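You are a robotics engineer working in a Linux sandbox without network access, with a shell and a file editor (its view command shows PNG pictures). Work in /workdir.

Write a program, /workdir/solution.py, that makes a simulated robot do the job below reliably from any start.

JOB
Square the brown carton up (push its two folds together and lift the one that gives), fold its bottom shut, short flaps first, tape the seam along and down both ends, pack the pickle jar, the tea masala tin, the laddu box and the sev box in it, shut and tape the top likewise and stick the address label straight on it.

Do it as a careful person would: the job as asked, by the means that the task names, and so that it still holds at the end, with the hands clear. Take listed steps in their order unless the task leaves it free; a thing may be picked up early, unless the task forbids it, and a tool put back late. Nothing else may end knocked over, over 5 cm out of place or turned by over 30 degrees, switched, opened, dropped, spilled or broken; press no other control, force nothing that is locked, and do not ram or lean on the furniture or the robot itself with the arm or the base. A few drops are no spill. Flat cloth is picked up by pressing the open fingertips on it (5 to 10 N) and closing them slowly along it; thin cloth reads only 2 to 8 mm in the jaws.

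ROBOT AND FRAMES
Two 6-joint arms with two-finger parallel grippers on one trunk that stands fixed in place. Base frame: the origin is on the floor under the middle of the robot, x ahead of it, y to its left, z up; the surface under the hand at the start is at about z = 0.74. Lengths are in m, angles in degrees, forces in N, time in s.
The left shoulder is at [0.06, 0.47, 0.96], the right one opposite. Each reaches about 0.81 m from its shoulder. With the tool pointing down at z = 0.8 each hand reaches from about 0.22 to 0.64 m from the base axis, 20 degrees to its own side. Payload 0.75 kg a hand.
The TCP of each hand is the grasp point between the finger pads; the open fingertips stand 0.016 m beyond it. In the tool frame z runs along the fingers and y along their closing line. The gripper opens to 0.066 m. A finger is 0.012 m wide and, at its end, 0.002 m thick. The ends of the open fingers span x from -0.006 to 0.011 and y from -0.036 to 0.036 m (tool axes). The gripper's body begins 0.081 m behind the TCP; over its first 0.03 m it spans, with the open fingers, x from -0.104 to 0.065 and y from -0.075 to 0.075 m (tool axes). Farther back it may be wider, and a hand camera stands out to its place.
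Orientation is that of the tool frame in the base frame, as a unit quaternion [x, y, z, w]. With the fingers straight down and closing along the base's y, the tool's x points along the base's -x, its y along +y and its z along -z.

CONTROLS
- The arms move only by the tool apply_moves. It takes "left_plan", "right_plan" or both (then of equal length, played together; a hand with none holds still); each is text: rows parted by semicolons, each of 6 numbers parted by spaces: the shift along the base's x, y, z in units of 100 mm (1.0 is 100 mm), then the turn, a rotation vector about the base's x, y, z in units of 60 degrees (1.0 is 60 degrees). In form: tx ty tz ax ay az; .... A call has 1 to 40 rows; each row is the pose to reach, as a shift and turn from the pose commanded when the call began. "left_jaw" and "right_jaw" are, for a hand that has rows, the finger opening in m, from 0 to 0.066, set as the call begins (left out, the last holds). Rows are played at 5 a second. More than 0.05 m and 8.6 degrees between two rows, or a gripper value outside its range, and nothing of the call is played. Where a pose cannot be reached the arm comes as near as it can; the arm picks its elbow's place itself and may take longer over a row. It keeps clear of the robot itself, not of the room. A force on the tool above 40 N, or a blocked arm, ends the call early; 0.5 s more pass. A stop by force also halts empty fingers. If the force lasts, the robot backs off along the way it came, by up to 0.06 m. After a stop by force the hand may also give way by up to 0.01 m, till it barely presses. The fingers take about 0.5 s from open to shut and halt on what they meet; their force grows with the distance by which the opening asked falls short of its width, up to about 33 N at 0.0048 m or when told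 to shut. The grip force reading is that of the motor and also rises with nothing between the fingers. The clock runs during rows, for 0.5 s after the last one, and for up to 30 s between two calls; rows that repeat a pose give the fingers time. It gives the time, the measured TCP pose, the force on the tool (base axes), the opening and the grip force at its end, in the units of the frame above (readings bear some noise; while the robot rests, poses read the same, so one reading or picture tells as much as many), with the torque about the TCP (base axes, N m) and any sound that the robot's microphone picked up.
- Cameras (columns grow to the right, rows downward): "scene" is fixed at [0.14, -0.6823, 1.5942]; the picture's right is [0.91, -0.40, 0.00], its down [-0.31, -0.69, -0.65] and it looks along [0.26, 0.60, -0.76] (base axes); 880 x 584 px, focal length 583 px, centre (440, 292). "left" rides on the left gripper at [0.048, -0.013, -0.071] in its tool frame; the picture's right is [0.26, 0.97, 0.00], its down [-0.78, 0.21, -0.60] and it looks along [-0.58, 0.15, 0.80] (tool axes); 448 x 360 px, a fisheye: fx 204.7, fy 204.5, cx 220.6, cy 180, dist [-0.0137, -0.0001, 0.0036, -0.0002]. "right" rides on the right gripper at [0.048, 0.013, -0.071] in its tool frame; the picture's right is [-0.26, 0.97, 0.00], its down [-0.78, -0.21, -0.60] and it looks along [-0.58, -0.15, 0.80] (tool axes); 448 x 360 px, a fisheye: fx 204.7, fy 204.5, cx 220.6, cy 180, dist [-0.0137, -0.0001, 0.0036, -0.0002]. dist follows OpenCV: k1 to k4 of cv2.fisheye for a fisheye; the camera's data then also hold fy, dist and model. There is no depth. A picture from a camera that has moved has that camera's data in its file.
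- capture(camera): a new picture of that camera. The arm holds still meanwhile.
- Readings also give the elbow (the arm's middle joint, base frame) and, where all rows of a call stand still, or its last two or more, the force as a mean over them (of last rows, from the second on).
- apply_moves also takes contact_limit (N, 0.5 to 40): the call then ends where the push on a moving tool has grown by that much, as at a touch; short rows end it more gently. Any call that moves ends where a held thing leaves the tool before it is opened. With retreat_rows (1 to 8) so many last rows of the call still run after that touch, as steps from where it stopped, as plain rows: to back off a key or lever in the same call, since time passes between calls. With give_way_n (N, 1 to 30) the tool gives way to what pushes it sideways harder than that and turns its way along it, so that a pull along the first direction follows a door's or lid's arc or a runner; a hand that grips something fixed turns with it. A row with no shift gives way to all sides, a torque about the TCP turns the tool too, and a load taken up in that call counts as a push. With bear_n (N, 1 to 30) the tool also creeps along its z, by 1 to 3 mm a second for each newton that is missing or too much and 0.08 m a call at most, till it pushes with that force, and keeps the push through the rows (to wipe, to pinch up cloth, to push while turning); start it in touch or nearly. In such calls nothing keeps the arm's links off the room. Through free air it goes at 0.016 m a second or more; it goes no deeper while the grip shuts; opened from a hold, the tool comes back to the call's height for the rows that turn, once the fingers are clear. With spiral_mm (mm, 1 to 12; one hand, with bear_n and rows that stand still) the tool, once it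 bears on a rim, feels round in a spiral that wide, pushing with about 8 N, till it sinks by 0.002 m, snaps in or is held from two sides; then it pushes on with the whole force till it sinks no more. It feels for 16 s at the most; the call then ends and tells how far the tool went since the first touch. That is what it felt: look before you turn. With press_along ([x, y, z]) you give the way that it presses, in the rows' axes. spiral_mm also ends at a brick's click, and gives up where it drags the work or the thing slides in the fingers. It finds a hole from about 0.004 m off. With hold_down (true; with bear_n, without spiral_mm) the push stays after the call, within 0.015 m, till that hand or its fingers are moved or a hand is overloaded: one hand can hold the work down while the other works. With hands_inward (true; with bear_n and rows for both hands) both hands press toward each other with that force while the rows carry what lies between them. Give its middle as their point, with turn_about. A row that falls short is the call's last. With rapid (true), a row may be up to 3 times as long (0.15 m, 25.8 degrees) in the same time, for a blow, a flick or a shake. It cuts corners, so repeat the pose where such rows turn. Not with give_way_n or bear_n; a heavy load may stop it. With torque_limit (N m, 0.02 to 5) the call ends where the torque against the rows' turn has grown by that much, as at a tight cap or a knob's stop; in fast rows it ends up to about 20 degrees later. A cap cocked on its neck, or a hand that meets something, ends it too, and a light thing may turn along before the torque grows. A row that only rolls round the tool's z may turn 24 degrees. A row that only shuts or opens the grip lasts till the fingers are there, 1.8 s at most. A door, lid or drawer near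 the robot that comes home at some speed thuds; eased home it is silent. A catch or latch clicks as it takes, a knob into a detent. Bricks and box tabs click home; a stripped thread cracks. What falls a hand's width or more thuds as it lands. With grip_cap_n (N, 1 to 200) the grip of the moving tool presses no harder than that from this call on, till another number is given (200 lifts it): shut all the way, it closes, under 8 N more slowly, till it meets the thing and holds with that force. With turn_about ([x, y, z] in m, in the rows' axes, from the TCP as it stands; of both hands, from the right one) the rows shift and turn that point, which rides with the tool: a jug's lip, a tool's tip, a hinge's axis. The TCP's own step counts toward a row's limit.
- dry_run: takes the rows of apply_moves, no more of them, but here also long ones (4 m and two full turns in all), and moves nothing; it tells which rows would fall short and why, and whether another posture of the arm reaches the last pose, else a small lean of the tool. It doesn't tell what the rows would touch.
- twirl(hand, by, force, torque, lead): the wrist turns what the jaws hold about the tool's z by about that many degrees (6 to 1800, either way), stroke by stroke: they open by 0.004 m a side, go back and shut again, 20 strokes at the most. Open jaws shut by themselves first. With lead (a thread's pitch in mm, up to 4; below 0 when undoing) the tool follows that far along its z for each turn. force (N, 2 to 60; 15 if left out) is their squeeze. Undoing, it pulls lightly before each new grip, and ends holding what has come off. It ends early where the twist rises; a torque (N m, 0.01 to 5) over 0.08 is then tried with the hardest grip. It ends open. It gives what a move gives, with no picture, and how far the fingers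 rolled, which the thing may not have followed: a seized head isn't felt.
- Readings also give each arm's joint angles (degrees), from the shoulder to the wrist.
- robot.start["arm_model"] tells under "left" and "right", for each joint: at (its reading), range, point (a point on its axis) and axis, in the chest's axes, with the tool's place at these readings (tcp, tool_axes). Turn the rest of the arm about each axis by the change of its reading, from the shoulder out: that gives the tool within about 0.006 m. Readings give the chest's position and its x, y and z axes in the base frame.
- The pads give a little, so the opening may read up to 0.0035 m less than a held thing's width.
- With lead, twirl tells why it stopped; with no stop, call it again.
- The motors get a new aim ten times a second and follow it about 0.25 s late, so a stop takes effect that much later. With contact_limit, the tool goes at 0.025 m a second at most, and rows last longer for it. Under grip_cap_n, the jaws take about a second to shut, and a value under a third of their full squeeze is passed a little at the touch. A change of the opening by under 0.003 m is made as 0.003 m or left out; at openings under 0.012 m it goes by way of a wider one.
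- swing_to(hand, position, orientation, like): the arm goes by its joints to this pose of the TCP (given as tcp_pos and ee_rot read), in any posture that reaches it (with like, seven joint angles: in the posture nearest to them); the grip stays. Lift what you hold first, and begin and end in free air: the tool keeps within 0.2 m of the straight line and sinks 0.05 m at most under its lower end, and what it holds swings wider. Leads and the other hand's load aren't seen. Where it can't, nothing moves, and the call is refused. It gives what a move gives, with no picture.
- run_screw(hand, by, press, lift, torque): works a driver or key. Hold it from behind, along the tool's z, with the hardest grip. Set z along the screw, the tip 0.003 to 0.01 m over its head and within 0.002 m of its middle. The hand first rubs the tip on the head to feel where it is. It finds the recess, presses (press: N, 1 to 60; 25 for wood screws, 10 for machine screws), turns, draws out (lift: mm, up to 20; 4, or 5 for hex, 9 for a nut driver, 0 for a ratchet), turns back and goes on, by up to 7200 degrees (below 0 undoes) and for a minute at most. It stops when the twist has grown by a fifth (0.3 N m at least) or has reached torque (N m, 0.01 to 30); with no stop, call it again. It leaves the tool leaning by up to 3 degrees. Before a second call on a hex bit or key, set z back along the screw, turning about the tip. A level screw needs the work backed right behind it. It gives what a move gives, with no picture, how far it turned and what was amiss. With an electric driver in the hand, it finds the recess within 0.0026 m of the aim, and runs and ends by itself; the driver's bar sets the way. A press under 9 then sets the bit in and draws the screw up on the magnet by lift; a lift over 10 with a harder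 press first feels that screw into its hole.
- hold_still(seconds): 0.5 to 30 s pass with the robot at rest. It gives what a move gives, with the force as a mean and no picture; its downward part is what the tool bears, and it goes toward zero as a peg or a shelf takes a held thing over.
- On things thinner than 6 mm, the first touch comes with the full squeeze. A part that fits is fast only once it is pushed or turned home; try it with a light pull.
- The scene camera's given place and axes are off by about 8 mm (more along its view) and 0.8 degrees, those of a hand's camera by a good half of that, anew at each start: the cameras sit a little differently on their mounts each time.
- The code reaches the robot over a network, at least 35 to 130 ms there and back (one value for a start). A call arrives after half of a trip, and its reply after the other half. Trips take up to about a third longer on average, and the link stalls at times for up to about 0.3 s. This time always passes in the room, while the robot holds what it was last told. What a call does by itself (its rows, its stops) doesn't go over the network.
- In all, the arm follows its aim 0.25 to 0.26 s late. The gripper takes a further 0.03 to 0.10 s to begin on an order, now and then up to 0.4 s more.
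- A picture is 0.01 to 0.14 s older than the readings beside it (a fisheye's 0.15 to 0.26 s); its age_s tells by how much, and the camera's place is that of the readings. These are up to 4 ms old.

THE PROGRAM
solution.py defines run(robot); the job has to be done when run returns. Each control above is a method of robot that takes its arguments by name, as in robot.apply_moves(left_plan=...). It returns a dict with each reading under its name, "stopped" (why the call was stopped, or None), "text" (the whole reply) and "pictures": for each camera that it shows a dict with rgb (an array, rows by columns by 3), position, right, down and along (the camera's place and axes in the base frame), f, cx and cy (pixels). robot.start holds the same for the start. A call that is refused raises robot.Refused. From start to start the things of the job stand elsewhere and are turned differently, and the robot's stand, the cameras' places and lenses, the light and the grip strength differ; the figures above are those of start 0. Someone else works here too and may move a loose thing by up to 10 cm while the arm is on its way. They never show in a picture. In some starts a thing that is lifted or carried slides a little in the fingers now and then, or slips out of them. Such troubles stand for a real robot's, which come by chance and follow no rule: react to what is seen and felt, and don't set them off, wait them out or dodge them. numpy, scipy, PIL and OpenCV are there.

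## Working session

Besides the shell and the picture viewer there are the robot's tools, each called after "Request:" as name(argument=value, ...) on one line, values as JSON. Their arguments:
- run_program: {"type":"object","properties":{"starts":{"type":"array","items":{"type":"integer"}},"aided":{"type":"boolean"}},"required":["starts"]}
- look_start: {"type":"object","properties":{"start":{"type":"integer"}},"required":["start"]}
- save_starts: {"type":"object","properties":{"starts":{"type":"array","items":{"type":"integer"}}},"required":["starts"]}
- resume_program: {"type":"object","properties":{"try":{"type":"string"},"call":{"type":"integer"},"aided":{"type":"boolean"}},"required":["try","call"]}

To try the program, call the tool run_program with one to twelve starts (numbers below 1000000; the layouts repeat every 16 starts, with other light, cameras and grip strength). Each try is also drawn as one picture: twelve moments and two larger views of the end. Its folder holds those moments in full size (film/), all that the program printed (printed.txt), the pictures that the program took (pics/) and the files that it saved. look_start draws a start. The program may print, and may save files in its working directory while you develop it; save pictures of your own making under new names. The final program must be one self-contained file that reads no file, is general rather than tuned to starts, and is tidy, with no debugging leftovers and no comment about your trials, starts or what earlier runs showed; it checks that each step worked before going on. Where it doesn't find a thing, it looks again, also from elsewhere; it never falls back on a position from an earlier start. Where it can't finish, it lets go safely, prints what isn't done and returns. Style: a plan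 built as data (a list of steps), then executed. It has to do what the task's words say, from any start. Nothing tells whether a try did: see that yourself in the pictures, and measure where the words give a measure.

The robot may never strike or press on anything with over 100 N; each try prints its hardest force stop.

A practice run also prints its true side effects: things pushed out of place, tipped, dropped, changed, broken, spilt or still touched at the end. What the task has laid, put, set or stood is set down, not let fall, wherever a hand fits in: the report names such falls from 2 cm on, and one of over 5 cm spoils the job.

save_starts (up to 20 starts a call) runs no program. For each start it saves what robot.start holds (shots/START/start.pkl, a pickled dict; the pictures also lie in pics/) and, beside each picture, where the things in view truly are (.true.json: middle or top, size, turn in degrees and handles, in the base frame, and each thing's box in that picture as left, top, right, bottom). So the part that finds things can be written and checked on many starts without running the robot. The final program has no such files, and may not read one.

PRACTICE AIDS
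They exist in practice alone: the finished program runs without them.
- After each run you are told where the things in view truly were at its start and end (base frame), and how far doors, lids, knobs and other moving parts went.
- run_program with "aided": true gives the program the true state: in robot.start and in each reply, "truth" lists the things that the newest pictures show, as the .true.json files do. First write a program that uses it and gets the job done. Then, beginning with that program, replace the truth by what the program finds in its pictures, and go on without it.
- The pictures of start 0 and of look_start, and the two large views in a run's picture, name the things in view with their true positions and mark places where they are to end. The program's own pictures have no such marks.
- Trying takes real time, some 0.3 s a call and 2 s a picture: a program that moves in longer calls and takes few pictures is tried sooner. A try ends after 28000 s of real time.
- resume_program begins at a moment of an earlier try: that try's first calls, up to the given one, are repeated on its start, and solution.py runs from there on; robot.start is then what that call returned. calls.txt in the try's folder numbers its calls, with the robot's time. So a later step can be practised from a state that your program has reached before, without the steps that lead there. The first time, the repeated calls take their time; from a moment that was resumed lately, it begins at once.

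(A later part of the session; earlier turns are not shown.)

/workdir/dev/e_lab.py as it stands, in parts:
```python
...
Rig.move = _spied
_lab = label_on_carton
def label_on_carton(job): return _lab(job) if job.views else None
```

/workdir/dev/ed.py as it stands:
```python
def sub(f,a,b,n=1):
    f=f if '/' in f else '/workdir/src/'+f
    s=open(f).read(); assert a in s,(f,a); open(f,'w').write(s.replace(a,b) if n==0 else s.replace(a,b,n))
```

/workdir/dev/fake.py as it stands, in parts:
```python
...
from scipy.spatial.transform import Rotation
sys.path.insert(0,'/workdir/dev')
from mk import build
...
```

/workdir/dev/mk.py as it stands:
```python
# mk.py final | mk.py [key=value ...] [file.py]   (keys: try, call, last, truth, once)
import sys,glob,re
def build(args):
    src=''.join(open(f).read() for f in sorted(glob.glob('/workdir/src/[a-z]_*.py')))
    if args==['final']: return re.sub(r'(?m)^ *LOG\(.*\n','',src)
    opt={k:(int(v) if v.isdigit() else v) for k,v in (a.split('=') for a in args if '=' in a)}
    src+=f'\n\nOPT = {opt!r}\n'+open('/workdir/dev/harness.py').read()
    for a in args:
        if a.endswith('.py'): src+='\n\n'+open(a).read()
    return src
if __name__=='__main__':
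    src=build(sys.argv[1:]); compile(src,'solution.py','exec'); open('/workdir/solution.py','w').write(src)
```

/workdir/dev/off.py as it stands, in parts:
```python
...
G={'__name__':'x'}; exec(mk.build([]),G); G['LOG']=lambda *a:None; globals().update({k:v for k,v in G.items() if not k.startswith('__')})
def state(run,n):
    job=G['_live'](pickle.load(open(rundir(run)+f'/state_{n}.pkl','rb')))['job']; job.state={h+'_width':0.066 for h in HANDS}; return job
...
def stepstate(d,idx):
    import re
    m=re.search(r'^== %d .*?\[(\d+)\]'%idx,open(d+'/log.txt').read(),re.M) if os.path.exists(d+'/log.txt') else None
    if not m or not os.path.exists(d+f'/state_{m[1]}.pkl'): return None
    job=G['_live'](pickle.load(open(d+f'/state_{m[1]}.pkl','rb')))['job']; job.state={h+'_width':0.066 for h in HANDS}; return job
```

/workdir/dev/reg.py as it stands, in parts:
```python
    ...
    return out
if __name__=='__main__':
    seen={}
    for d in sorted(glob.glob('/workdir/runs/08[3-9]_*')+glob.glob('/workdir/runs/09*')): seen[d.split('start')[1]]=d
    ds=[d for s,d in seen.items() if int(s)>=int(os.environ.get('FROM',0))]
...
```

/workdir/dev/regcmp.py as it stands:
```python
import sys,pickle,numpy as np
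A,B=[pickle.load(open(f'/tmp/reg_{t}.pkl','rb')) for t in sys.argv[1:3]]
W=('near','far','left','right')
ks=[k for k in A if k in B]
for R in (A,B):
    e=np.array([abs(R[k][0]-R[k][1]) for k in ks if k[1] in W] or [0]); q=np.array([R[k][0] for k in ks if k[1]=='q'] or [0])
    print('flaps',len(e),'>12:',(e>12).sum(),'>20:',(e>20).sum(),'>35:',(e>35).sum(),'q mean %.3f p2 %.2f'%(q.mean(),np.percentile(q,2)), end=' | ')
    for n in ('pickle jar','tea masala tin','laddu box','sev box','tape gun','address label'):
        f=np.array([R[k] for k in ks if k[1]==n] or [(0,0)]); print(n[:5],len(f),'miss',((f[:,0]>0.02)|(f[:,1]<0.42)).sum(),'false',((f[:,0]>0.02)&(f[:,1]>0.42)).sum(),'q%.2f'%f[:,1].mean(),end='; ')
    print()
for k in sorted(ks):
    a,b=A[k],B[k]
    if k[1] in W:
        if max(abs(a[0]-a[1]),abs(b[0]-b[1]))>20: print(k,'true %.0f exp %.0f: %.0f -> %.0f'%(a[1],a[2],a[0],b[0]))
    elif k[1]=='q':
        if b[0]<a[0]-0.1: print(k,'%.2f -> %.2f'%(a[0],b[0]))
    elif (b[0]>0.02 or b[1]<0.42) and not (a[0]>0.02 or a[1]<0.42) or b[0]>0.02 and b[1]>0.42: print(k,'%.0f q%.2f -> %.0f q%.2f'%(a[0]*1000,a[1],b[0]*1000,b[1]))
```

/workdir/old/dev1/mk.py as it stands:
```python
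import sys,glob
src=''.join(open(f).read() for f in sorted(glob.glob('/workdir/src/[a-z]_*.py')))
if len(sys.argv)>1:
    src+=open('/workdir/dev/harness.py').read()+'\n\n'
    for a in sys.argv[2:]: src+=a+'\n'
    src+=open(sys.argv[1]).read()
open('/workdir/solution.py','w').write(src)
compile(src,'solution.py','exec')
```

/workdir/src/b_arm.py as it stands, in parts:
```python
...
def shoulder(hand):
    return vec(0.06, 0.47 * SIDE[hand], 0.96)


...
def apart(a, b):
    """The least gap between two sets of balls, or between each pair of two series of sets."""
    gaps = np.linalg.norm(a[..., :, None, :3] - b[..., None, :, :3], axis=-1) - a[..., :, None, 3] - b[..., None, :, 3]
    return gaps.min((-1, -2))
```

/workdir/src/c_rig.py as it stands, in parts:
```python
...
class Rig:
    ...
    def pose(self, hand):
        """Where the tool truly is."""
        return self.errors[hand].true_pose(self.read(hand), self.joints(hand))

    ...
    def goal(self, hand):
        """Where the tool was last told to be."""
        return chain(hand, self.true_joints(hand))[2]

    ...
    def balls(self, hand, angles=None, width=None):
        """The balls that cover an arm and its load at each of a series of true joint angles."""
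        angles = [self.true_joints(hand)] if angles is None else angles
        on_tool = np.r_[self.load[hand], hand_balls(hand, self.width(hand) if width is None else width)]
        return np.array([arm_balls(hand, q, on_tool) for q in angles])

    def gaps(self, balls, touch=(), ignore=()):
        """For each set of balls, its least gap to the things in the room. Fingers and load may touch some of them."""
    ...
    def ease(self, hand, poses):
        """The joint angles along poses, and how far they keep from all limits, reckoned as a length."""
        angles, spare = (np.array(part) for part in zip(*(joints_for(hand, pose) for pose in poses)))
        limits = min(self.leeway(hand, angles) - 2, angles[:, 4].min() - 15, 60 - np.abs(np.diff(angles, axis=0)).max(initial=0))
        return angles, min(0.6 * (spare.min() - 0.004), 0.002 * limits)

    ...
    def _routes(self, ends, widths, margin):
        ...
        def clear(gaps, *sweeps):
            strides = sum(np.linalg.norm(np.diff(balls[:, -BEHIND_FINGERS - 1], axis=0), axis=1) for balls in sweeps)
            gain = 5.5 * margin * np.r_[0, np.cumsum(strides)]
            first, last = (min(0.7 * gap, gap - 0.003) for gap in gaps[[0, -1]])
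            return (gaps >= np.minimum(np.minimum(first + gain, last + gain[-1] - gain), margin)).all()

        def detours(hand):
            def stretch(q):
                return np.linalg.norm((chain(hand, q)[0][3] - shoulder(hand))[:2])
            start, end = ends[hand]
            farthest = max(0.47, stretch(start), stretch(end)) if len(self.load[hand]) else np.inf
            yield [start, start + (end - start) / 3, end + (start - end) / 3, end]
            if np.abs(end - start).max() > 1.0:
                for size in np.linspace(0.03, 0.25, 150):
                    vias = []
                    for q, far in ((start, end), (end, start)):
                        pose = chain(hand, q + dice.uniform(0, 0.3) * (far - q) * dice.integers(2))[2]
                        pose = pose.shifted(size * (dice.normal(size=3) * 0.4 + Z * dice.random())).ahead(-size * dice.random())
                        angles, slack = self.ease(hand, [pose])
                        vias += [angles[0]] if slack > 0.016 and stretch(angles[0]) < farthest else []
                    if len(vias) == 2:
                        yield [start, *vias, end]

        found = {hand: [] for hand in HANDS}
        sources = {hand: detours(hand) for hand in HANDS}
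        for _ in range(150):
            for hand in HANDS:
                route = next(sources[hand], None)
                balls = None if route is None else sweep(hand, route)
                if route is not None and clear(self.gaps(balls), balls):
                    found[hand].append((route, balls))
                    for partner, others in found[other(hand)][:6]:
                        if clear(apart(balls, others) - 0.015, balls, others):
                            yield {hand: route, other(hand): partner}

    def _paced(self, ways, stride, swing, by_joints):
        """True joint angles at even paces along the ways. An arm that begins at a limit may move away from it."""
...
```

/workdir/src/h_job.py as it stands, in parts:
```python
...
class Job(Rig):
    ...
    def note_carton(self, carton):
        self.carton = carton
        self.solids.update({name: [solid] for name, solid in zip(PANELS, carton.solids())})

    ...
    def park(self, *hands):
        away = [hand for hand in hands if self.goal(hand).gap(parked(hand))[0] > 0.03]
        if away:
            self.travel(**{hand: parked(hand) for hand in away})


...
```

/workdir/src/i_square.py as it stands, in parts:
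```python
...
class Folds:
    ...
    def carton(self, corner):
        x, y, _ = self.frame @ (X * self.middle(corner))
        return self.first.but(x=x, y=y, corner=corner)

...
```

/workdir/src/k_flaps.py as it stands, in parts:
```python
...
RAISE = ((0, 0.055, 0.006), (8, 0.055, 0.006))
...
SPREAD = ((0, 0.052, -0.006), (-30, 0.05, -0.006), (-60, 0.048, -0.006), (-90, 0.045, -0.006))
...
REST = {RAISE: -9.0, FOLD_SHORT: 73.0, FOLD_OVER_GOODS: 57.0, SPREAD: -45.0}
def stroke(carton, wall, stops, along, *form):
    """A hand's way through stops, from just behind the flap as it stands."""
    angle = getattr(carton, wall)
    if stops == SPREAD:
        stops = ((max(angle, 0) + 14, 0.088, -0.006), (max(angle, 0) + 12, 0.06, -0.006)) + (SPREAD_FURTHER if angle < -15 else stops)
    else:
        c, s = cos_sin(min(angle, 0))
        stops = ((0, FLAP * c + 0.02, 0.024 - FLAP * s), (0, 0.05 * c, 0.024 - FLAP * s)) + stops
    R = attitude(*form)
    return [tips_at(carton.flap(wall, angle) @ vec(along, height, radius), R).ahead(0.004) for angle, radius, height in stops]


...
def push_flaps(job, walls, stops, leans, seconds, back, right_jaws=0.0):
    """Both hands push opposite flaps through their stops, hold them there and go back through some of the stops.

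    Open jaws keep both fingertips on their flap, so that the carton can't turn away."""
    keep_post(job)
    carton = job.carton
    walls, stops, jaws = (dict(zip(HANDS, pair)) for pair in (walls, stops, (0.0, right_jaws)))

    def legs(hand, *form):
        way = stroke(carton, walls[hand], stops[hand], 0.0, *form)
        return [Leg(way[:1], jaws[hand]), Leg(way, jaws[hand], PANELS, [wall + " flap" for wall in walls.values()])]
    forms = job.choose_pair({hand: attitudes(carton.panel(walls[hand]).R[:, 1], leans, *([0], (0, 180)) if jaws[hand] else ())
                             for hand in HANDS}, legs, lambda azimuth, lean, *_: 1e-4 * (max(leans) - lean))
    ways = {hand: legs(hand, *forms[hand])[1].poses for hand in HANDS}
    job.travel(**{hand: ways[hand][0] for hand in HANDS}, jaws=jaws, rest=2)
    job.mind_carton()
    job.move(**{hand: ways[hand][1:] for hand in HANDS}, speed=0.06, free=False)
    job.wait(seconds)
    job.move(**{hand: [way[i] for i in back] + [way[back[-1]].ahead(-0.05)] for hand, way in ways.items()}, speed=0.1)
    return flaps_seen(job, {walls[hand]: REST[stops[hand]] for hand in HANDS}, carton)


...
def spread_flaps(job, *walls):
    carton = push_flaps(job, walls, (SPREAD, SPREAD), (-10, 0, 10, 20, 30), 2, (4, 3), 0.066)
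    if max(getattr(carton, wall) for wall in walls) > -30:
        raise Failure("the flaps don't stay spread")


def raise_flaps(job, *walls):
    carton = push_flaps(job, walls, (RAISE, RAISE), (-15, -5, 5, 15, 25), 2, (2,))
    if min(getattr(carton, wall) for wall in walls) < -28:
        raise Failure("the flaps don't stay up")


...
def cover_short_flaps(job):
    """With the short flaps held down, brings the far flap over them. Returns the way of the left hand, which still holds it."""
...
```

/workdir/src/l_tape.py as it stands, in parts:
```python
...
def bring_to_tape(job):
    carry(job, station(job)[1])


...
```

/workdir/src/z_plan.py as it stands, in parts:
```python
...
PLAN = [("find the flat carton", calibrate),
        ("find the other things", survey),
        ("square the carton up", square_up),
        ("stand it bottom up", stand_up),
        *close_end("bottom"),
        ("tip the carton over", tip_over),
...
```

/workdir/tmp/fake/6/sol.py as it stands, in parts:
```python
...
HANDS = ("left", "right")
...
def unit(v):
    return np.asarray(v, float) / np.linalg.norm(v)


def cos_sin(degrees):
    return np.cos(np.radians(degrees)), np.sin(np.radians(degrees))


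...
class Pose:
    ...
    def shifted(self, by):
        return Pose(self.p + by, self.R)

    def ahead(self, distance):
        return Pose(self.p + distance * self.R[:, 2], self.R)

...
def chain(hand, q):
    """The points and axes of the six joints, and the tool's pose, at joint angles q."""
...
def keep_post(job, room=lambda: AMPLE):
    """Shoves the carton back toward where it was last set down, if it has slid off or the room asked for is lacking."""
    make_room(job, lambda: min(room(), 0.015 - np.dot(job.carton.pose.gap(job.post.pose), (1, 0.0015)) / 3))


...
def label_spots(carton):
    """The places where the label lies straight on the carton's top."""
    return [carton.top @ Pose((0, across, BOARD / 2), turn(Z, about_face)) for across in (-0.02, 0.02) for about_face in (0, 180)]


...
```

View /workdir/tmp/a.png

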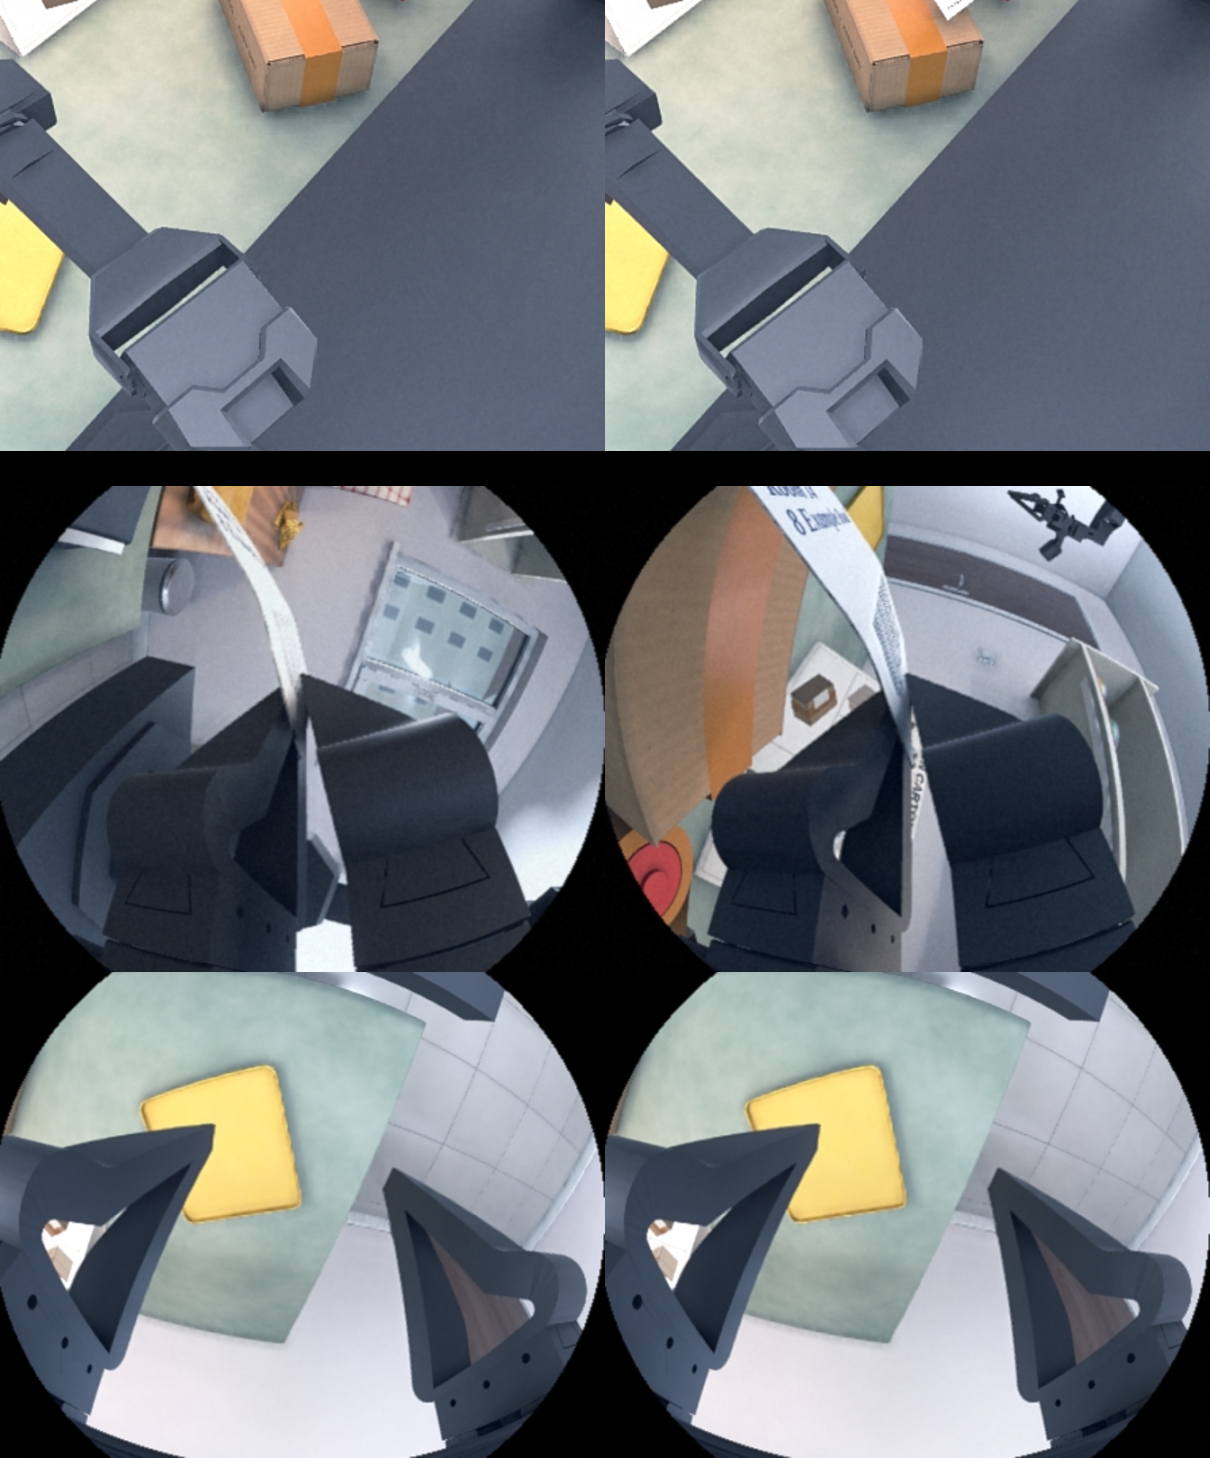

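```bash
cd /workdir; cat > /tmp/e.py <<'EOF'
import sys; sys.path.insert(0,'/workdir/dev')
from ed import sub
sub('b_arm.py','''    return gaps.min((-1, -2))''','''    return gaps.min((-1, -2), initial=1.0)''')
sub('c_rig.py','''        def detours(hand):''','''        def gaps(hand, balls):
            housing = np.array([(*shoulder(hand) - drop * Z, 0.085) for drop in (0, 0.05, 0.1)])
            return np.minimum(self.gaps(balls), apart(balls[:, :len(self.load[hand])], housing))

        def detours(hand):''')
sub('c_rig.py','''                if route is not None and clear(self.gaps(balls), balls):''','''                if route is not None and clear(gaps(hand, balls), balls):''')
sub('k_flaps.py','''        c, s = cos_sin(min(angle, 0))
''','''        c, s = cos_sin(min(angle, REST[SPREAD] if stops == RAISE else 0))
''')
sub('k_flaps.py','''    keep_post(job)
    grips = cover_short_flaps(job) if max(job.carton.near, job.carton.far) < 30 else None
''','''    keep_post(job)
    upright = max(job.carton.near, job.carton.far) < 30
    if upright and job.attempt == 2:
        raise_flaps(job, "far", "near")
    grips = cover_short_flaps(job) if upright else None
''')
sub('m_pack.py','''    keep_post(job)
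    job.park("right")
''','''    keep_post(job)
    for walls in (("left", "right"), ("far", "near")):
        if job.attempt > 1 and max(getattr(job.carton, wall) for wall in walls) > -28:
            spread_flaps(job, *walls)
    job.park("right")
''')
EOF
python3 /tmp/e.py; cat src/l_tape.py
```

```text
# ---------------------------------------------------------------- taping

# The gun's frame lies on its roller's axis, x toward its nose. In the hand its nose sinks till its tail finds a rest.
GUN_GRIP = tool(vec(-0.19, 0.034, -0.004), turn(Y, -48) @ -Z, -Y)
SUNK_GRIP = GUN_GRIP.turned(Y, -5).shifted(-0.003 * Z)
GUN_ROLL = vec(-0.11, 0.06, 0)
GUN_BALLS = np.array([(0, 0, z, 0.014) for z in (-0.014, 0.014)] + [(-0.037, 0.005, z, 0.022) for z in (-0.008, 0.008)]
                     + [(-0.11 + 0.028 * c, 0.06 + 0.028 * s, 0, 0.031) for c, s in map(cos_sin, range(0, 360, 60))]
                     + [(x, 0.005, -0.015, 0.018) for x in (-0.07, -0.1, -0.13, -0.16)]
                     + [(x, 0.034, 0, 0.017) for x in (-0.18, -0.215, -0.25, -0.284)])

# Where the roller is sent, along the seam and above the hinges, and the gun's lean. What lies inside the carton gives the push.
TO_FIRST_END = ((0.14, -0.042, -12),)
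UP_FIRST_END = ((0.12, -0.042, -12), (0.078, -0.042, -12), (0.078, -0.049, -12), (0.078, 0.0, -12), (0.122, -0.008, -10))
ONTO_SEAM = ((0.128, 0.034, -3), (0.092, 0.034, 3), (0.092, -0.008, 4), (0.088, 0.03, 4), (0.066, 0.03, 5), (0.064, -0.008, 5),
             (0.04, -0.008, 6))
ALONG_SEAM = ((0.0, -0.008, 8), (-0.05, -0.009, 10), (-0.1, -0.009, 12))
ROUND_LAST_EDGE = ((-0.1, 0.026, 20), (-0.12, 0.026, 45), (-0.138, 0.018, 60), (-0.135, -0.011, 65), (-0.106, -0.011, 65),
                   (-0.096, 0.005, 65), (-0.135, -0.002, 65))
DOWN_LAST_END = ((-0.135, -0.02, 65), (-0.096, -0.02, 65), (-0.096, -0.042, 65))
CUT = ((-0.098, -0.045, 52), (-0.098, -0.048, 42), (-0.1, -0.05, 34), (-0.15, -0.05, 42))
FARTHEST_STOPS = TO_FIRST_END + ONTO_SEAM[::6] + ALONG_SEAM[2:] + ROUND_LAST_EDGE[1:3] + DOWN_LAST_END[::2] + CUT[2:]

# How far the carton may slide along the base's x, and turn, while its flaps are folded.
DRIFTS = ((0.006, -1), (0.014, 4))


def gun_way(carton, stops, grip):
    poses = []
    for x, z, lean in stops:
        nose = turn(Y, -lean) @ -Z
        poses.append(carton.top @ Pose((x, 0, z), np.column_stack([nose, np.cross(-Y, nose), -Y])) @ grip)
    return poses


def taping_leg(carton):
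    return Leg(gun_way(carton, FARTHEST_STOPS, SUNK_GRIP), 0.022, ignore=PANELS + (GUN,))


def pressing(carton, x, y, heights, *form):
    """A hand's way down onto a point of the carton's top."""
    return [tips_at(carton.top @ vec(x, y, z), attitude(*form)) for z in heights]


def lift_to_spare(pose):
    """How far the right shoulder is from giving way under the arm and the gun, reckoned as a length."""
    weights = np.array([pose.ahead(-HAND_LENGTH).p, pose @ (SUNK_GRIP.inv() @ GUN_ROLL)])
    return 0.6 * (0.528 - np.linalg.norm((weights - shoulder("right"))[:, :2], axis=1) @ (0.64, 0.36))


def room_with_gun(job, legs):
    job.load["right"], load = carried(SUNK_GRIP, GUN_BALLS), job.load["right"]
    room = job.room("right", legs)
    job.load["right"] = load
    return min(room, *(lift_to_spare(pose) for leg in legs for pose in leg.poses))


def drawn_gun(job, place):
    """The room that the hand has at the gun's handle, and the place to which its jaws turn the gun for that."""
    def legs(hand, yaw):
        return [Leg([place.turned(Z, yaw, place @ GUN_ROLL) @ GUN_GRIP], 0.062, ignore=(GUN, "table"))]
    room, (yaw,) = job.ranked("right", [(yaw,) for yaw in range(-10, 11, 5)], legs, lambda yaw: 5e-4 * abs(yaw))[0]
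    return room, place.turned(Z, yaw, place @ GUN_ROLL)


def gun_leg(place):
    """The hand's way as it lays the gun down at a place."""
    return Leg([(place @ GUN_GRIP).shifted(0.07 * Z), place @ GUN_GRIP], 0.062, ignore=(GUN, "table"))


def station(job):
    """Where the gun can best be led over the carton's seam and down both ends: the room for that, and the carton there."""
    def legs(carton):
        return [taping_leg(carton.but(x=carton.x + shift, yaw=carton.yaw + yaw)) for shift, yaw in DRIFTS]

    def roughly(carton):
        lift = min(lift_to_spare(pose) for leg in legs(carton) for pose in leg.poses)
        reach = job.ease("left", [pinch(carton.but(lift=0.015), "left", 30, 1, -0.015)])[1]
        return min(job.carton_room(carton) + 0.008, lift, reach + 0.006, 0.013)

    def room(carton):
        with job.supposing(carton):
            at_gun = drawn_gun(job, job.places[GUN])[0] + 0.005 if GUN in job.solids else AMPLE
            return min(roughly(carton), at_gun, room_with_gun(job, legs(carton)))
    places = product(np.arange(0.36, 0.44, 0.01), np.arange(-0.16, -0.04, 0.01), range(-41, -28, 3))
    cartons = sorted((job.carton.but(x=x, y=y, yaw=yaw, left=0.0, right=0.0) for x, y, yaw in places), key=roughly)[-100:]
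    best = max(cartons, key=lambda carton: room(carton) + 0.02 * (carton.y - carton.x))
    LOG('  station', np.round(best[:3], 3), round(room(best), 4), 'rough', round(roughly(best), 4), 'lift', round(min(lift_to_spare(pose) for leg in legs(best) for pose in leg.poses), 4))
    return room(best), best


def spare_spot(job):
    """A place on the bare table, as near as may be, where the gun can lie for the while."""
    top = find_table_top(job.scan("right"))
    place = job.places[GUN]

    def worth(spot):
        on_table = min(cv2.pointPolygonTest(top, point[:2].tolist(), True) for point in spot @ GUN_BALLS[:, :3])
        room = min(on_table, job.gaps(carried(spot.inv(), GUN_BALLS)[None], ignore=(GUN, "table"))[0])
        return (min(room, room_with_gun(job, [gun_leg(spot)])) if room > 0.005 else room - 0.1) - np.dot(spot.gap(place), (0.008, 5e-5))
    spot = max((flat_pose(x, y, yaw, place.p[2]) @ Pose(-GUN_ROLL) for x, y, yaw in product(
        np.arange(0.42, 0.72, 0.02), np.arange(-0.62, -0.24, 0.01), range(-30, 31, 10))), key=worth)
    LOG('  spare', (spot @ GUN_ROLL).round(3), round(heading(spot.R[:, 0])), round(worth(spot), 4), 'from', (place @ GUN_ROLL).round(3), 'top', top.min(0).round(2), top.max(0).round(2))
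    return spot if worth(spot) > 0 else None


def clear_station(job):
    """Lays the gun aside for the while, if it lies where the carton has to stand for taping."""
    room = station(job)[0]
    if room > 0.008:
        return
    solids = job.solids.pop(GUN)
    room_without, carton = station(job)
    job.solids[GUN] = solids
    if room_without > room + 0.003:
        with job.supposing(job.carton, carton):
            spot = spare_spot(job)
        if spot:
            take_gun(job)
            job.gun_home, job.gun_rest = job.gun_home or job.gun_rest, spot
            put_gun_back(job)


def return_gun(job):
    """Brings the gun back if it was laid aside, once the carton is out of its way."""
    if job.gun_home:
        balls = np.r_[carried(job.gun_home.inv(), GUN_BALLS), job.sweep("right", gun_leg(job.gun_home))[-1]][None]
        make_room(job, lambda: job.gaps(balls, ignore=set(job.solids) - set(PANELS))[0] - 0.008)
        job.gun_rest = job.gun_home
        put_gun_back(job)


def bring_to_tape(job):
    carry(job, station(job)[1])


def drag_gun(job):
    """Drags the gun, by whatever grip of its handle there is room for, to where the hand has room for the usual one."""
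    start = job.places[GUN]

    def way(end):
        return [start.nudged(share * start.to(end)) for share in np.linspace(0, 1, 5)]

    def worth(end):
        gap = job.gaps(np.array([carried(place.inv(), GUN_BALLS) for place in way(end)]), ignore=(GUN, "table"))
        room = min(gap[-1], gap.min() - min(gap[0], 0) + 0.008, job.room("right", [gun_leg(end)]), 0.012)
        return room - np.dot(start.gap(end), (0.03, 5e-5)) - np.dot(end.gap(job.gun_rest or start), (0.06, 2e-4))
    ends = [flat_pose(start.p[0] + x, start.p[1] + y, yaw, start.p[2])
            for x, y, yaw in product(np.arange(-0.06, 0.151, 0.03), np.arange(-0.12, 0.061, 0.03), range(-30, 31, 15))]
    places = way(max(ends + [job.gun_rest or start], key=worth))

    def legs(hand, along, tilt, flip):
        grips = [place @ tool(vec(along, *GUN_GRIP.p[1:]), turn(Y, -tilt) @ -Z, Y * flip) for place in places]
        return [Leg([grips[0].ahead(-0.055), *grips, grips[-1].ahead(-0.055)], 0.055, ignore=(GUN, "table"))]
    grips = legs("right", *job.choose("right", product((-0.205, -0.235), range(-20, 41, 10), (1, -1)), legs))[0].poses
    LOG('  drag', start.p.round(3), round(heading(start.R[:, 0])), places[-1].p.round(3), round(heading(places[-1].R[:, 0])))
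    job.travel(right=grips[0], jaws={"right": 0.055}, rest=2)
    job.move(right=grips[1], speed=0.05, rest=1)
    job.move(jaws={"right": 0.0}, rest=5, free=False)
    job.move(right=grips[2:-1], speed=0.05, spin=20, rest=1, free=False)
    job.move(jaws={"right": 0.055}, rest=3)
    job.note_thing(GUN, places[-1])
    job.move(right=grips[-1], speed=0.08)


def take_gun(job):
    if drawn_gun(job, job.find(GUN))[0] < CRAMPED:
        drag_gun(job)
        job.find(GUN)
    found = job.places[GUN]
    room, place = drawn_gun(job, found)
    LOG('  draw', round(room, 4), round(place.gap(found)[1]))
    if room < CRAMPED:
        raise Failure("the hand has no room at the gun")
    job.travel(right=(place @ GUN_GRIP).shifted(0.07 * Z), jaws={"right": 0.062}, rest=2)
    place = job.confirm(GUN) @ found.inv() @ place
    grip = place @ GUN_GRIP
    job.move(right=grip.shifted(0.03 * Z), rest=1)
    job.move(right=grip, speed=0.05, rest=1)
    job.move(jaws={"right": 0.0}, rest=5, free=False)
    if not 0.017 < job.width("right") < 0.027:
        raise Failure("the gun's handle was missed")
    job.gun_rest = job.gun_rest or place
    job.note_held("right", GUN, SUNK_GRIP, GUN_BALLS)
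    job.move(right=grip.shifted(0.07 * Z), speed=0.06, rest=2)


def gun_in_hand(job):
    """The tool's pose in the frame of the gun that it holds, as its camera shows it."""
    expected = job.pose("right") @ job.held["right"][1].inv()
    pose, quality = find_held(job.view("right"), GUN, expected, GUN_GRIP.p, vec(0.008, 0.002, 0.006, 0.02, 0.06, 0.01))
    if job.width("right") < 0.015:
        raise Failure("the gun has slipped out of the hand")
    if quality > 0.4:
        job.note_held("right", GUN, pose.inv() @ job.pose("right"), GUN_BALLS)
    LOG('  grip', (GUN_GRIP.to(job.held["right"][1]) * np.repeat([1000, 57.3], 3)).round(1), round(quality, 2), job.width("right"))
    return job.held["right"][1]


def put_gun_back(job):
    """Lays the gun where it is to rest, and takes it up again if it comes to lie elsewhere."""
    home = job.gun_rest
    for _ in range(3):
        if not job.holds(GUN):
            take_gun(job)
        job.travel(right=(home @ GUN_GRIP).shifted(0.06 * Z), speed=0.15, spin=30, rest=2)
        grip = home @ Pose((gun_in_hand(job).p[0], *GUN_GRIP.p[1:]), GUN_GRIP.R)
        job.move(right=grip.shifted(0.03 * Z), speed=0.05, rest=1)
        with suppress(Slipped):
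            job.move(right=grip, speed=0.025, rest=1, free=False)
        job.move(jaws={"right": 0.055}, rest=3)
        job.note_let_go("right")
        job.move(right=grip.shifted(0.08 * Z), rest=2)
        place, quality = find_thing([job.view("right")], GUN, home)
        job.note_thing(GUN, place if quality > 0.4 else job.find(GUN))
        place = job.places[GUN]
        if np.linalg.norm(place @ GUN_ROLL - home @ GUN_ROLL) < 0.02 and place.gap(home)[1] < 10:
            job.gun_rest = None
            return
    raise Failure("the gun won't lie where it is put")


def tape_seam(job):
    """Lays one strip up one end, along the seam and down the other end, while the left hand holds the carton."""
    def room():
        leg = taping_leg(job.carton)
        return min(room_with_gun(job, [leg]) + 0.006, min(map(lift_to_spare, leg.poses)) - 0.003 * min(job.attempt, 2))
    keep_post(job, room)
    carton = job.carton
    shut = carton.shut()

    def lead(stops, free=False):
        job.move(right=gun_way(carton, stops, job.held["right"][1]), speed=0.05, spin=20, rest=1, free=free)

    def sweep(stops):
        return job.sweep("right", Leg(gun_way(carton, stops, job.held["right"][1]), 0.022))
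    take_gun(job)
    job.travel(right=gun_way(carton, TO_FIRST_END, gun_in_hand(job))[0], speed=0.15, spin=30, rest=2)
    gun_in_hand(job)

    def hold(hand, x, *form):
        return [Leg(pressing(carton, x, 0, (0.075, 0.03, 0.0), *form), 0.066, PANELS, FLAPS)]
    forms = attitudes(-carton.top.R[:, 0], (20, 30, 40, 50), [0], (0, 180))
    x, *form = job.choose("left", [(x, *form) for x in (-0.01, -0.03) for form in forms], hold,
                          beside=sweep(UP_FIRST_END[-2:] + ONTO_SEAM))
    holding = pressing(carton, x, 0, (0.075, 0.03, -0.014), *form)
    job.travel(left=holding[0], jaws={"left": 0.066}, rest=1)
    job.move(left=holding[1:], speed=0.05, rest=1, free=False)
    job.note_carton(shut)
    lead(TO_FIRST_END, free=True)
    lead(UP_FIRST_END)
    lead(ONTO_SEAM)

    def anchor(hand, x, *form):
        down = pressing(carton, x, 0.052, [0.006], *form)[0]
        return [Leg([down.ahead(-0.05), down], 0.04, PANELS)]
    forms = product(carton.yaw + np.arange(60, 121, 15), (25, 35, 45, 55), [0], (0, 180))
    x, *form = job.choose("left", [(x, *form) for form in forms for x in (-0.04, 0.0, 0.04)], anchor,
                          beside=sweep(ONTO_SEAM[-1:] + ALONG_SEAM + ROUND_LAST_EDGE[1::2] + CUT[2:3]))
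    anchoring = anchor("left", x, *form)[0].poses
    job.move(left=holding[1], speed=0.06)
    job.travel(left=anchoring[0], jaws={"left": 0.04}, speed=0.15)
    job.move(left=[anchoring[1].shifted(0.006 * Z), anchoring[1].shifted(-0.016 * Z)], speed=0.05, rest=1, free=False)
    for stops in (ALONG_SEAM, ROUND_LAST_EDGE, DOWN_LAST_END, CUT):
        lead(stops)
    job.move(left=anchoring[::-1], speed=0.06)
    job.park("left")
    job.back_off("right")
    put_gun_back(job)
    job.look(shut)
    bare = bare_spots(job)
    if len(bare) > min(job.attempt, 2) or any(abs(spot) < 0.15 for spot in bare):
        job.note_carton(carton.but(x=job.carton.x, y=job.carton.y, yaw=job.carton.yaw))
        raise Failure("the tape has gaps")


def tape_contrast(view, carton, spot):
    """How clearly a picture shows tape at a distance from the seam's middle; NaN if it doesn't show the spot."""
    down = max(abs(spot) - LENGTH / 2 - BOARD, 0)
    middle = carton.top @ vec(spot - np.sign(spot) * down, 0, BOARD / 2 - down)
    along, across, up = carton.top.R.T
    along, normal = (up, np.sign(spot) * along) if down else (along, up)
    offsets = np.array([(-0.038, -0.032), (-0.016, -0.01), (0.01, 0.016), (0.032, 0.038)])
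    pixels = view.project(middle + offsets[..., None, None] * across + np.outer((-0.003, 0, 0.003), along))
    if unit(view.pose.p - middle) @ normal < 0.3 or not view.shows(pixels).all():
        return np.nan
    red, _, blue = (sample(view.rgb[..., i].astype(float), pixels).mean((1, 2)) for i in range(3))
    if blue[[0, 3]].max() > 215:
        return np.nan
    changes = [min(values[1] - values[0], values[2] - values[3]) for values in (np.log(red / (blue + 1)), np.log(blue + 1))]
    return max(changes)


def bare_spots(job):
    """The places along the seam and down the ends where pictures show card and none shows tape."""
    carton = job.carton
    views = job.views + [job.peek(hand, carton.top @ vec(end * 0.109, 0, -0.02), carton.yaw + swing, 38, 0.2)
                         for hand, end, swing in (("left", -1, -15), ("right", 1, 140))]
    half = np.r_[np.arange(0.009, 0.1, 0.018), 0.121, 0.139, 0.158]
    contrasts = {spot: np.fmax.reduce([tape_contrast(view, carton, spot) for view in views]) for spot in np.r_[-half[::-1], half]}
    LOG('  tape', np.round(list(contrasts.values()), 2))
    return [spot for spot, contrast in contrasts.items() if contrast < 0.06]
```

```bash
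cd /workdir; cat > /tmp/e.py <<'EOF'
import sys; sys.path.insert(0,'/workdir/dev')
from ed import sub
sub('l_tape.py','''def bring_to_tape(job):
''','''def bring_to_tape(job):
    if job.attempt == 2:
        raise_flaps(job, "left", "right")
''')
EOF
python3 /tmp/e.py; cat > dev/dry.py <<'EOF'
# dry.py STEP[,STEP] RUNGLOB : kinematic dry run of steps from saved states (moves succeed, pictures show what is expected)
from off import *
import time, multiprocessing as mp
def prepare(job, out):
    def move(left=None,right=None,jaws=None,speed=0.12,spin=35.0,by_joints=False,**k):
        ways={h:[w] if isinstance(w,Pose) else list(w) for h,w in zip(HANDS,(left,right)) if w is not None}
        for h,w in (jaws or {}).items(): job.state[h+'_width']=max(w,0.022 if h=='right' and 'tape' in job.tag else 0.045 if h=='left' and 'pack' in job.tag else 0.003)
        if not ways: return
        n=max(map(len,ways.values())); ways={h:[job.goal(h)]+w+[w[-1]]*(n-len(w)) for h,w in ways.items()}
        paces=job._paced(ways,0.04,7.0,by_joints)
        for h in paces:
            job.wish[h]=paces[h][-1]-job.errors[h].values[:6]
            if len(job.load[h]):
                b=job.balls(h,paces[h])[:,:len(job.load[h])]
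                d=apart(b,np.array([(*shoulder(h)-z*Z,0.085) for z in (0,.05,.1)])).min()
                if d<0.03: out.append('sh%.0f/%d'%(d*1000,len(paces[h])))
    job.move=move; job.pose=job.goal; job.wait=lambda s:None; job.view=lambda c:None; job.sync=lambda h:None
    job.find=job.confirm=lambda n:job.places[n]; job.mind_carton=lambda:None; job.confirm_carton=lambda *h:None
    job.look=lambda *g:(job.note_carton(g[0]) if g else None) or job.carton
    job.robot=type('R',(),dict(n=0))
G.update(gun_in_hand=lambda job:job.held['right'][1],bare_spots=lambda job:[],find_thing=lambda v,n,near=None,r=0:(near,1.0))
def work(a):
    d,idx=a; job=stepstate(d,idx)
    if job is None: return None
    for k,v in dict(fold_level=0,fold_offset=0,guesses=[],attempt=int(os.environ.get('ATTEMPT',0))).items(): setattr(job,k,v)
    out=[]; prepare(job,out); job.tag=PLAN[idx][0]; t0=time.time()
    G['LOG']=lambda *a: out.append(a[0].strip()) if 'narrow' in str(a[0]) else None
    seen=[]; G['label_on_carton']=lambda job:(label_spots(job.carton)[0] if seen or idx!=26 else seen.append(1))
    try: PLAN[idx][1](job,*PLAN[idx][2:])
    except Exception as e: out.append(repr(e))
    return '%s L%d step %d %.0fs %s'%(d[-11:],int(d.split('start')[1])%16,idx,time.time()-t0,out)
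if __name__=='__main__':
    ds=sorted(d for g in sys.argv[2:] for d in glob.glob('/workdir/runs/'+g))
    with mp.Pool(2) as p:
        for r in p.imap(work,[(d,int(i)) for i in sys.argv[1].split(',') for d in ds]):
            if r: print(r,flush=True)
EOF
cd dev; export OMP_NUM_THREADS=1; time python3 dry.py 26 '08[458]_*'
```

```text
084_start32 L0 step 26 2s []
084_start34 L2 step 26 3s []
084_start35 L3 step 26 2s []
084_start36 L4 step 26 3s []
084_start37 L5 step 26 3s ['narrow route']
084_start39 L7 step 26 2s []
084_start41 L9 step 26 3s ["Failure('there is no free way for the right arm')"]
084_start42 L10 step 26 2s []
084_start46 L14 step 26 2s []
085_start33 L1 step 26 2s []
085_start38 L6 step 26 2s []
085_start40 L8 step 26 3s []
085_start43 L11 step 26 2s []
085_start44 L12 step 26 3s []
085_start45 L13 step 26 2s []
085_start47 L15 step 26 3s []
085_start49 L1 step 26 3s []
085_start52 L4 step 26 3s []
085_start61 L13 step 26 2s []
088_start68 L4 step 26 3s []
088_start71 L7 step 26 2s []
088_start73 L9 step 26 3s ["Failure('there is no free way for the right arm')"]
088_start75 L11 step 26 2s []
088_start76 L12 step 26 3s []
088_start78 L14 step 26 2s []
088_start82 L2 step 26 3s []
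088_start86 L6 step 26 2s []
real	0m35.056s
user	1m8.371s
sys	0m0.130s
```

```bash
cd /workdir; cat > /tmp/e.py <<'EOF'
import sys; sys.path.insert(0,'/workdir/dev')
from ed import sub
sub('c_rig.py','''            def stretch(q):
                return np.linalg.norm((chain(hand, q)[0][3] - shoulder(hand))[:2])
            start, end = ends[hand]
            farthest = max(0.47, stretch(start), stretch(end)) if len(self.load[hand]) else np.inf
''','''            def wrist(q):
                return (chain(hand, q)[0][3] - shoulder(hand)) * (1, 1, 0)
            start, end = ends[hand]
            farthest = max(0.47, *(np.linalg.norm(wrist(q)) for q in ends[hand])) if len(self.load[hand]) else np.inf
''')
sub('c_rig.py','''                    vias = []
''','''                    vias, outward = [], dice.uniform(0, 1.5) * (dice.random() < 0.3)
''')
sub('c_rig.py','''                        pose = pose.shifted(size * (dice.normal(size=3) * 0.4 + Z * dice.random())).ahead(-size * dice.random())
                        angles, slack = self.ease(hand, [pose])
                        vias += [angles[0]] if slack > 0.016 and stretch(angles[0]) < farthest else []
''','''                        shift = dice.normal(size=3) * 0.4 + Z * dice.random() + outward * unit(wrist(q))
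                        angles, slack = self.ease(hand, [pose.shifted(size * shift).ahead(-size * dice.random())])
                        vias += [angles[0]] if slack > 0.016 and np.linalg.norm(wrist(angles[0])) < farthest else []
''')
EOF
python3 /tmp/e.py; cd dev; export OMP_NUM_THREADS=1; time python3 dry.py 26 '084_start41' 084_start37 088_start73 083_start5 083_start15 083_start8;  time python3 dry.py 4,8,24,25,13,15 '08[58]_*' 084_start3[2579] 084_start42 | grep -v '\[\]'
```

```text
083_start15 L15 step 26 2s []
/083_start5 L5 step 26 2s []
/083_start8 L8 step 26 2s []
084_start37 L5 step 26 3s []
084_start41 L9 step 26 3s []
088_start73 L9 step 26 3s []
085_start33 L1 step 4 5s ['AttributeError("\'NoneType\' object has no attribute \'colours\'")']
085_start38 L6 step 4 5s ['AttributeError("\'NoneType\' object has no attribute \'colours\'")']
085_start40 L8 step 4 5s ['AttributeError("\'NoneType\' object has no attribute \'colours\'")']
085_start44 L12 step 4 5s ['AttributeError("\'NoneType\' object has no attribute \'colours\'")']
085_start49 L1 step 4 5s ['AttributeError("\'NoneType\' object has no attribute \'colours\'")']
085_start52 L4 step 4 5s ['AttributeError("\'NoneType\' object has no attribute \'colours\'")']
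088_start68 L4 step 4 5s ['AttributeError("\'NoneType\' object has no attribute \'colours\'")']
088_start76 L12 step 4 5s ['AttributeError("\'NoneType\' object has no attribute \'colours\'")']
088_start78 L14 step 4 5s ['AttributeError("\'NoneType\' object has no attribute \'colours\'")']
088_start82 L2 step 4 5s ['AttributeError("\'NoneType\' object has no attribute \'colours\'")']
088_start85 L5 step 4 5s ['AttributeError("\'NoneType\' object has no attribute \'colours\'")']
088_start76 L12 step 24 2s ['narrow route']
088_start82 L2 step 24 2s ['narrow route']
088_start67 L3 step 13 1s ["Failure('the left hand has no room')"]
real	0m8.422s
user	0m15.728s
sys	0m0.091s

real	1m33.230s
user	3m4.003s
sys	0m0.163s
```

```bash
cd /workdir; cat > dev/e_lab2.py <<'EOF'
_lab = label_on_carton
def label_on_carton(job): return _lab(job) if job.views else None
EOF
python3 dev/mk.py at=88_73_396 first=26 once=1 dev/e_lab2.py
```

```text
(no output)
```

Request:
resume_program(try="088_start73", call=396, aided=true)

```text
start 73: the program ran to its end; ended at 967 s after 29 calls; force stops 0; side effects: none; picture: runs/091_start73/film.png
truly, at the start (base frame, m): brown carton middle [0.376, 0.048, 0.742], turned -65.0 degrees; pickle jar middle [0.431, 0.287, 0.78], turned 123.0 degrees; brown carton inside top [0.338, 0.03, 0.813], turned -65.0 degrees; tea masala tin middle [0.391, 0.375, 0.779], turned 109.0 degrees; laddu box middle [0.525, 0.331, 0.764], turned 118.0 degrees; sev box middle [0.484, 0.418, 0.766], turned 118.0 degrees; address label middle [0.332, -0.454, 0.815], turned -100.0 degrees; brown carton back bottom flap middle [0.361, -0.114, 0.751], turned to 0.0 degrees (shut 90.0, open 0.0); brown carton back wall middle [0.436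, -0.078, 0.751], turned to 178.0 degrees (shut 90.0, open 0.0); brown carton front bottom flap middle [0.3, 0.012, 0.742], turned to 0.0 degrees (shut 90.0, open 0.0); brown carton left bottom flap middle [0.289, 0.046, 0.748], turned to 0.0 degrees (shut 90.0, open 0.0); brown carton left wall middle [0.361, 0.08, 0.748], turned to 2.0 degrees (shut 90.0, open 0.0); brown carton back top flap middle [0.512, -0.042, 0.751], turned to 0.0 degrees (shut 90.0, open 0.0); yellow tray middle [0.461, 0.354, 0.746], turned 115.0 degrees; brown carton front top flap middle [0.452, 0.084, 0.742], turned to 0.0 degrees (shut 90.0, open 0.0); brown carton left top flap middle [0.433, 0.114, 0.748], turned to 0.0 degrees (shut 90.0, open 0.0)
truly, at the end (base frame, m): brown carton middle [0.4, -0.072, 0.79], turned -35.0 degrees; address label middle [0.347, -0.149, 0.84], turned 55.0 degrees; label feeder middle [0.357, -0.458, 0.777], turned -100.0 degrees; red tape gun middle [0.427, -0.298, 0.769], turned -10.0 degrees; yellow tray middle [0.461, 0.354, 0.746], turned 115.0 degrees; brown carton back top flap middle [0.337, -0.16, 0.838], turned to 90.1 degrees (shut 90.0, open 0.0); brown carton right top flap middle [0.416, -0.172, 0.834], turned to 89.9 degrees (shut 90.0, open 0.0); brown carton back wall middle [0.317, -0.189, 0.79], turned to 90.2 degrees (shut 90.0, open 0.0); brown carton right wall middle [0.445, -0.192, 0.79], turned to 89.8 degrees (shut 90.0, open 0.0); brown carton front top flap middle [0.379, -0.101, 0.838], turned to 90.2 degrees (shut 90.0, open 0.0); brown carton left top flap middle [0.3, -0.089, 0.834], turned to 89.9 degrees (shut 90.0, open 0.0); folded yellow t-shirt middle [0.433, -0.759, 0.77], turned -89.0 degrees; brown carton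 left wall middle [0.271, -0.069, 0.79], turned to 89.8 degrees (shut 90.0, open 0.0); folded yellow t-shirt middle [0.437, -0.755, 0.75], turned -91.0 degrees
truly, parts that move: brown carton back bottom flap turns from 90 (shut) to 0 (open) degrees: 0 at the start, 0 to 90 on the way, 90 at the end; brown carton back wall turns from 90 (shut) to 0 (open) degrees: 178 at the start, 90.1 to 178 on the way, 90.2 at the end; brown carton front bottom flap turns from 90 (shut) to 0 (open) degrees: 0 at the start, 0 to 0 on the way, 0 at the end; brown carton left bottom flap turns from 90 (shut) to 0 (open) degrees: 0 at the start, 0 to 0 on the way, 0 at the end; brown carton left wall turns from 90 (shut) to 0 (open) degrees: 2 at the start, 2 to 89.9 on the way, 89.8 at the end; brown carton back top flap turns from 90 (shut) to 0 (open) degrees: 0 at the start, 0 to 90.1 on the way, 90.1 at the end; brown carton front top flap turns from 90 (shut) to 0 (open) degrees: 0 at the start, 0 to 90.3 on the way, 90.2 at the end; brown carton left top flap turns from 90 (shut) to 0 (open) degrees: 0 at the start, 0 to 90 on the way, 89.9 at the end
```

```bash
cd /workdir; grep -E "label|==|!!" runs/091_start73/log.txt | cut -c1-150
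```

```text
== 26 stick the label on [396] sim 887 real 0
  find [399] address label [ 334. -454.] -9.6 q0.92 0.2s err [ 2. -0.] 0.4
  choose take_label right -0.0089 (<<run_path>.Pose object at 0x7fecf3f1e270>, (0.0004379254609867371), -75, 30, False) <3 L0@1 ball34 trunk>
  choose lay_label right 0.011 (<<run_path>.Pose object at 0x7fecf3f1d1f0>, (0.0004379254609867371)) 
  choose lay_label left 0.0196 ((54.73690867327158), 25, 20, 270) 
  label [-0.0001 -0.0221  0.2637] 0.92
== 27 press the label down [417] sim 943 real 115
  label [-0.0001 -0.0221  0.2637] 0.92
  choose smooth_label right 0.018 ((-34.74590933189918), 0, 0, 0) 
  label [-0.     -0.0217  0.4815] 0.93
== 28 take the hands away [424] sim 963 real 146
== END [425] sim 967 real 152
```

```bash
cd /workdir; ls shots | tr '\n' ' '; cp -r src old/src_091
```

```text
0 1 10 11 12 13 14 15 16 17 18 19 2 20 21 22 23 24 25 26 27 28 29 3 30 31 4 5 6 7 8 9 
```

Request:
save_starts(starts=[200,201,202,203,204,205,206,207,208,209,210,211,212,213,214,215,216,217,218,219])

```text
shots/200: start.pkl, pics/000_scene.true.json, pics/000_right.true.json, pics/000_left.true.json
shots/201: start.pkl, pics/000_scene.true.json, pics/000_right.true.json, pics/000_left.true.json
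shots/202: start.pkl, pics/000_scene.true.json, pics/000_right.true.json, pics/000_left.true.json
shots/203: start.pkl, pics/000_scene.true.json, pics/000_right.true.json, pics/000_left.true.json
shots/204: start.pkl, pics/000_scene.true.json, pics/000_right.true.json, pics/000_left.true.json
shots/205: start.pkl, pics/000_scene.true.json, pics/000_right.true.json, pics/000_left.true.json
shots/206: start.pkl, pics/000_scene.true.json, pics/000_right.true.json, pics/000_left.true.json
shots/207: start.pkl, pics/000_scene.true.json, pics/000_right.true.json, pics/000_left.true.json
shots/208: start.pkl, pics/000_scene.true.json, pics/000_right.true.json, pics/000_left.true.json
shots/209: start.pkl, pics/000_scene.true.json, pics/000_right.true.json, pics/000_left.true.json
shots/210: start.pkl, pics/000_scene.true.json, pics/000_right.true.json, pics/000_left.true.json
shots/211: start.pkl, pics/000_scene.true.json, pics/000_right.true.json, pics/000_left.true.json
shots/212: start.pkl, pics/000_scene.true.json, pics/000_right.true.json, pics/000_left.true.json
shots/213: start.pkl, pics/000_scene.true.json, pics/000_right.true.json, pics/000_left.true.json
shots/214: start.pkl, pics/000_scene.true.json, pics/000_right.true.json, pics/000_left.true.json
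shots/215: start.pkl, pics/000_scene.true.json, pics/000_right.true.json, pics/000_left.true.json
shots/216: start.pkl, pics/000_scene.true.json, pics/000_right.true.json, pics/000_left.true.json
shots/217: start.pkl, pics/000_scene.true.json, pics/000_right.true.json, pics/000_left.true.json
shots/218: start.pkl, pics/000_scene.true.json, pics/000_right.true.json, pics/000_left.true.json
shots/219: start.pkl, pics/000_scene.true.json, pics/000_right.true.json, pics/000_left.true.json
```

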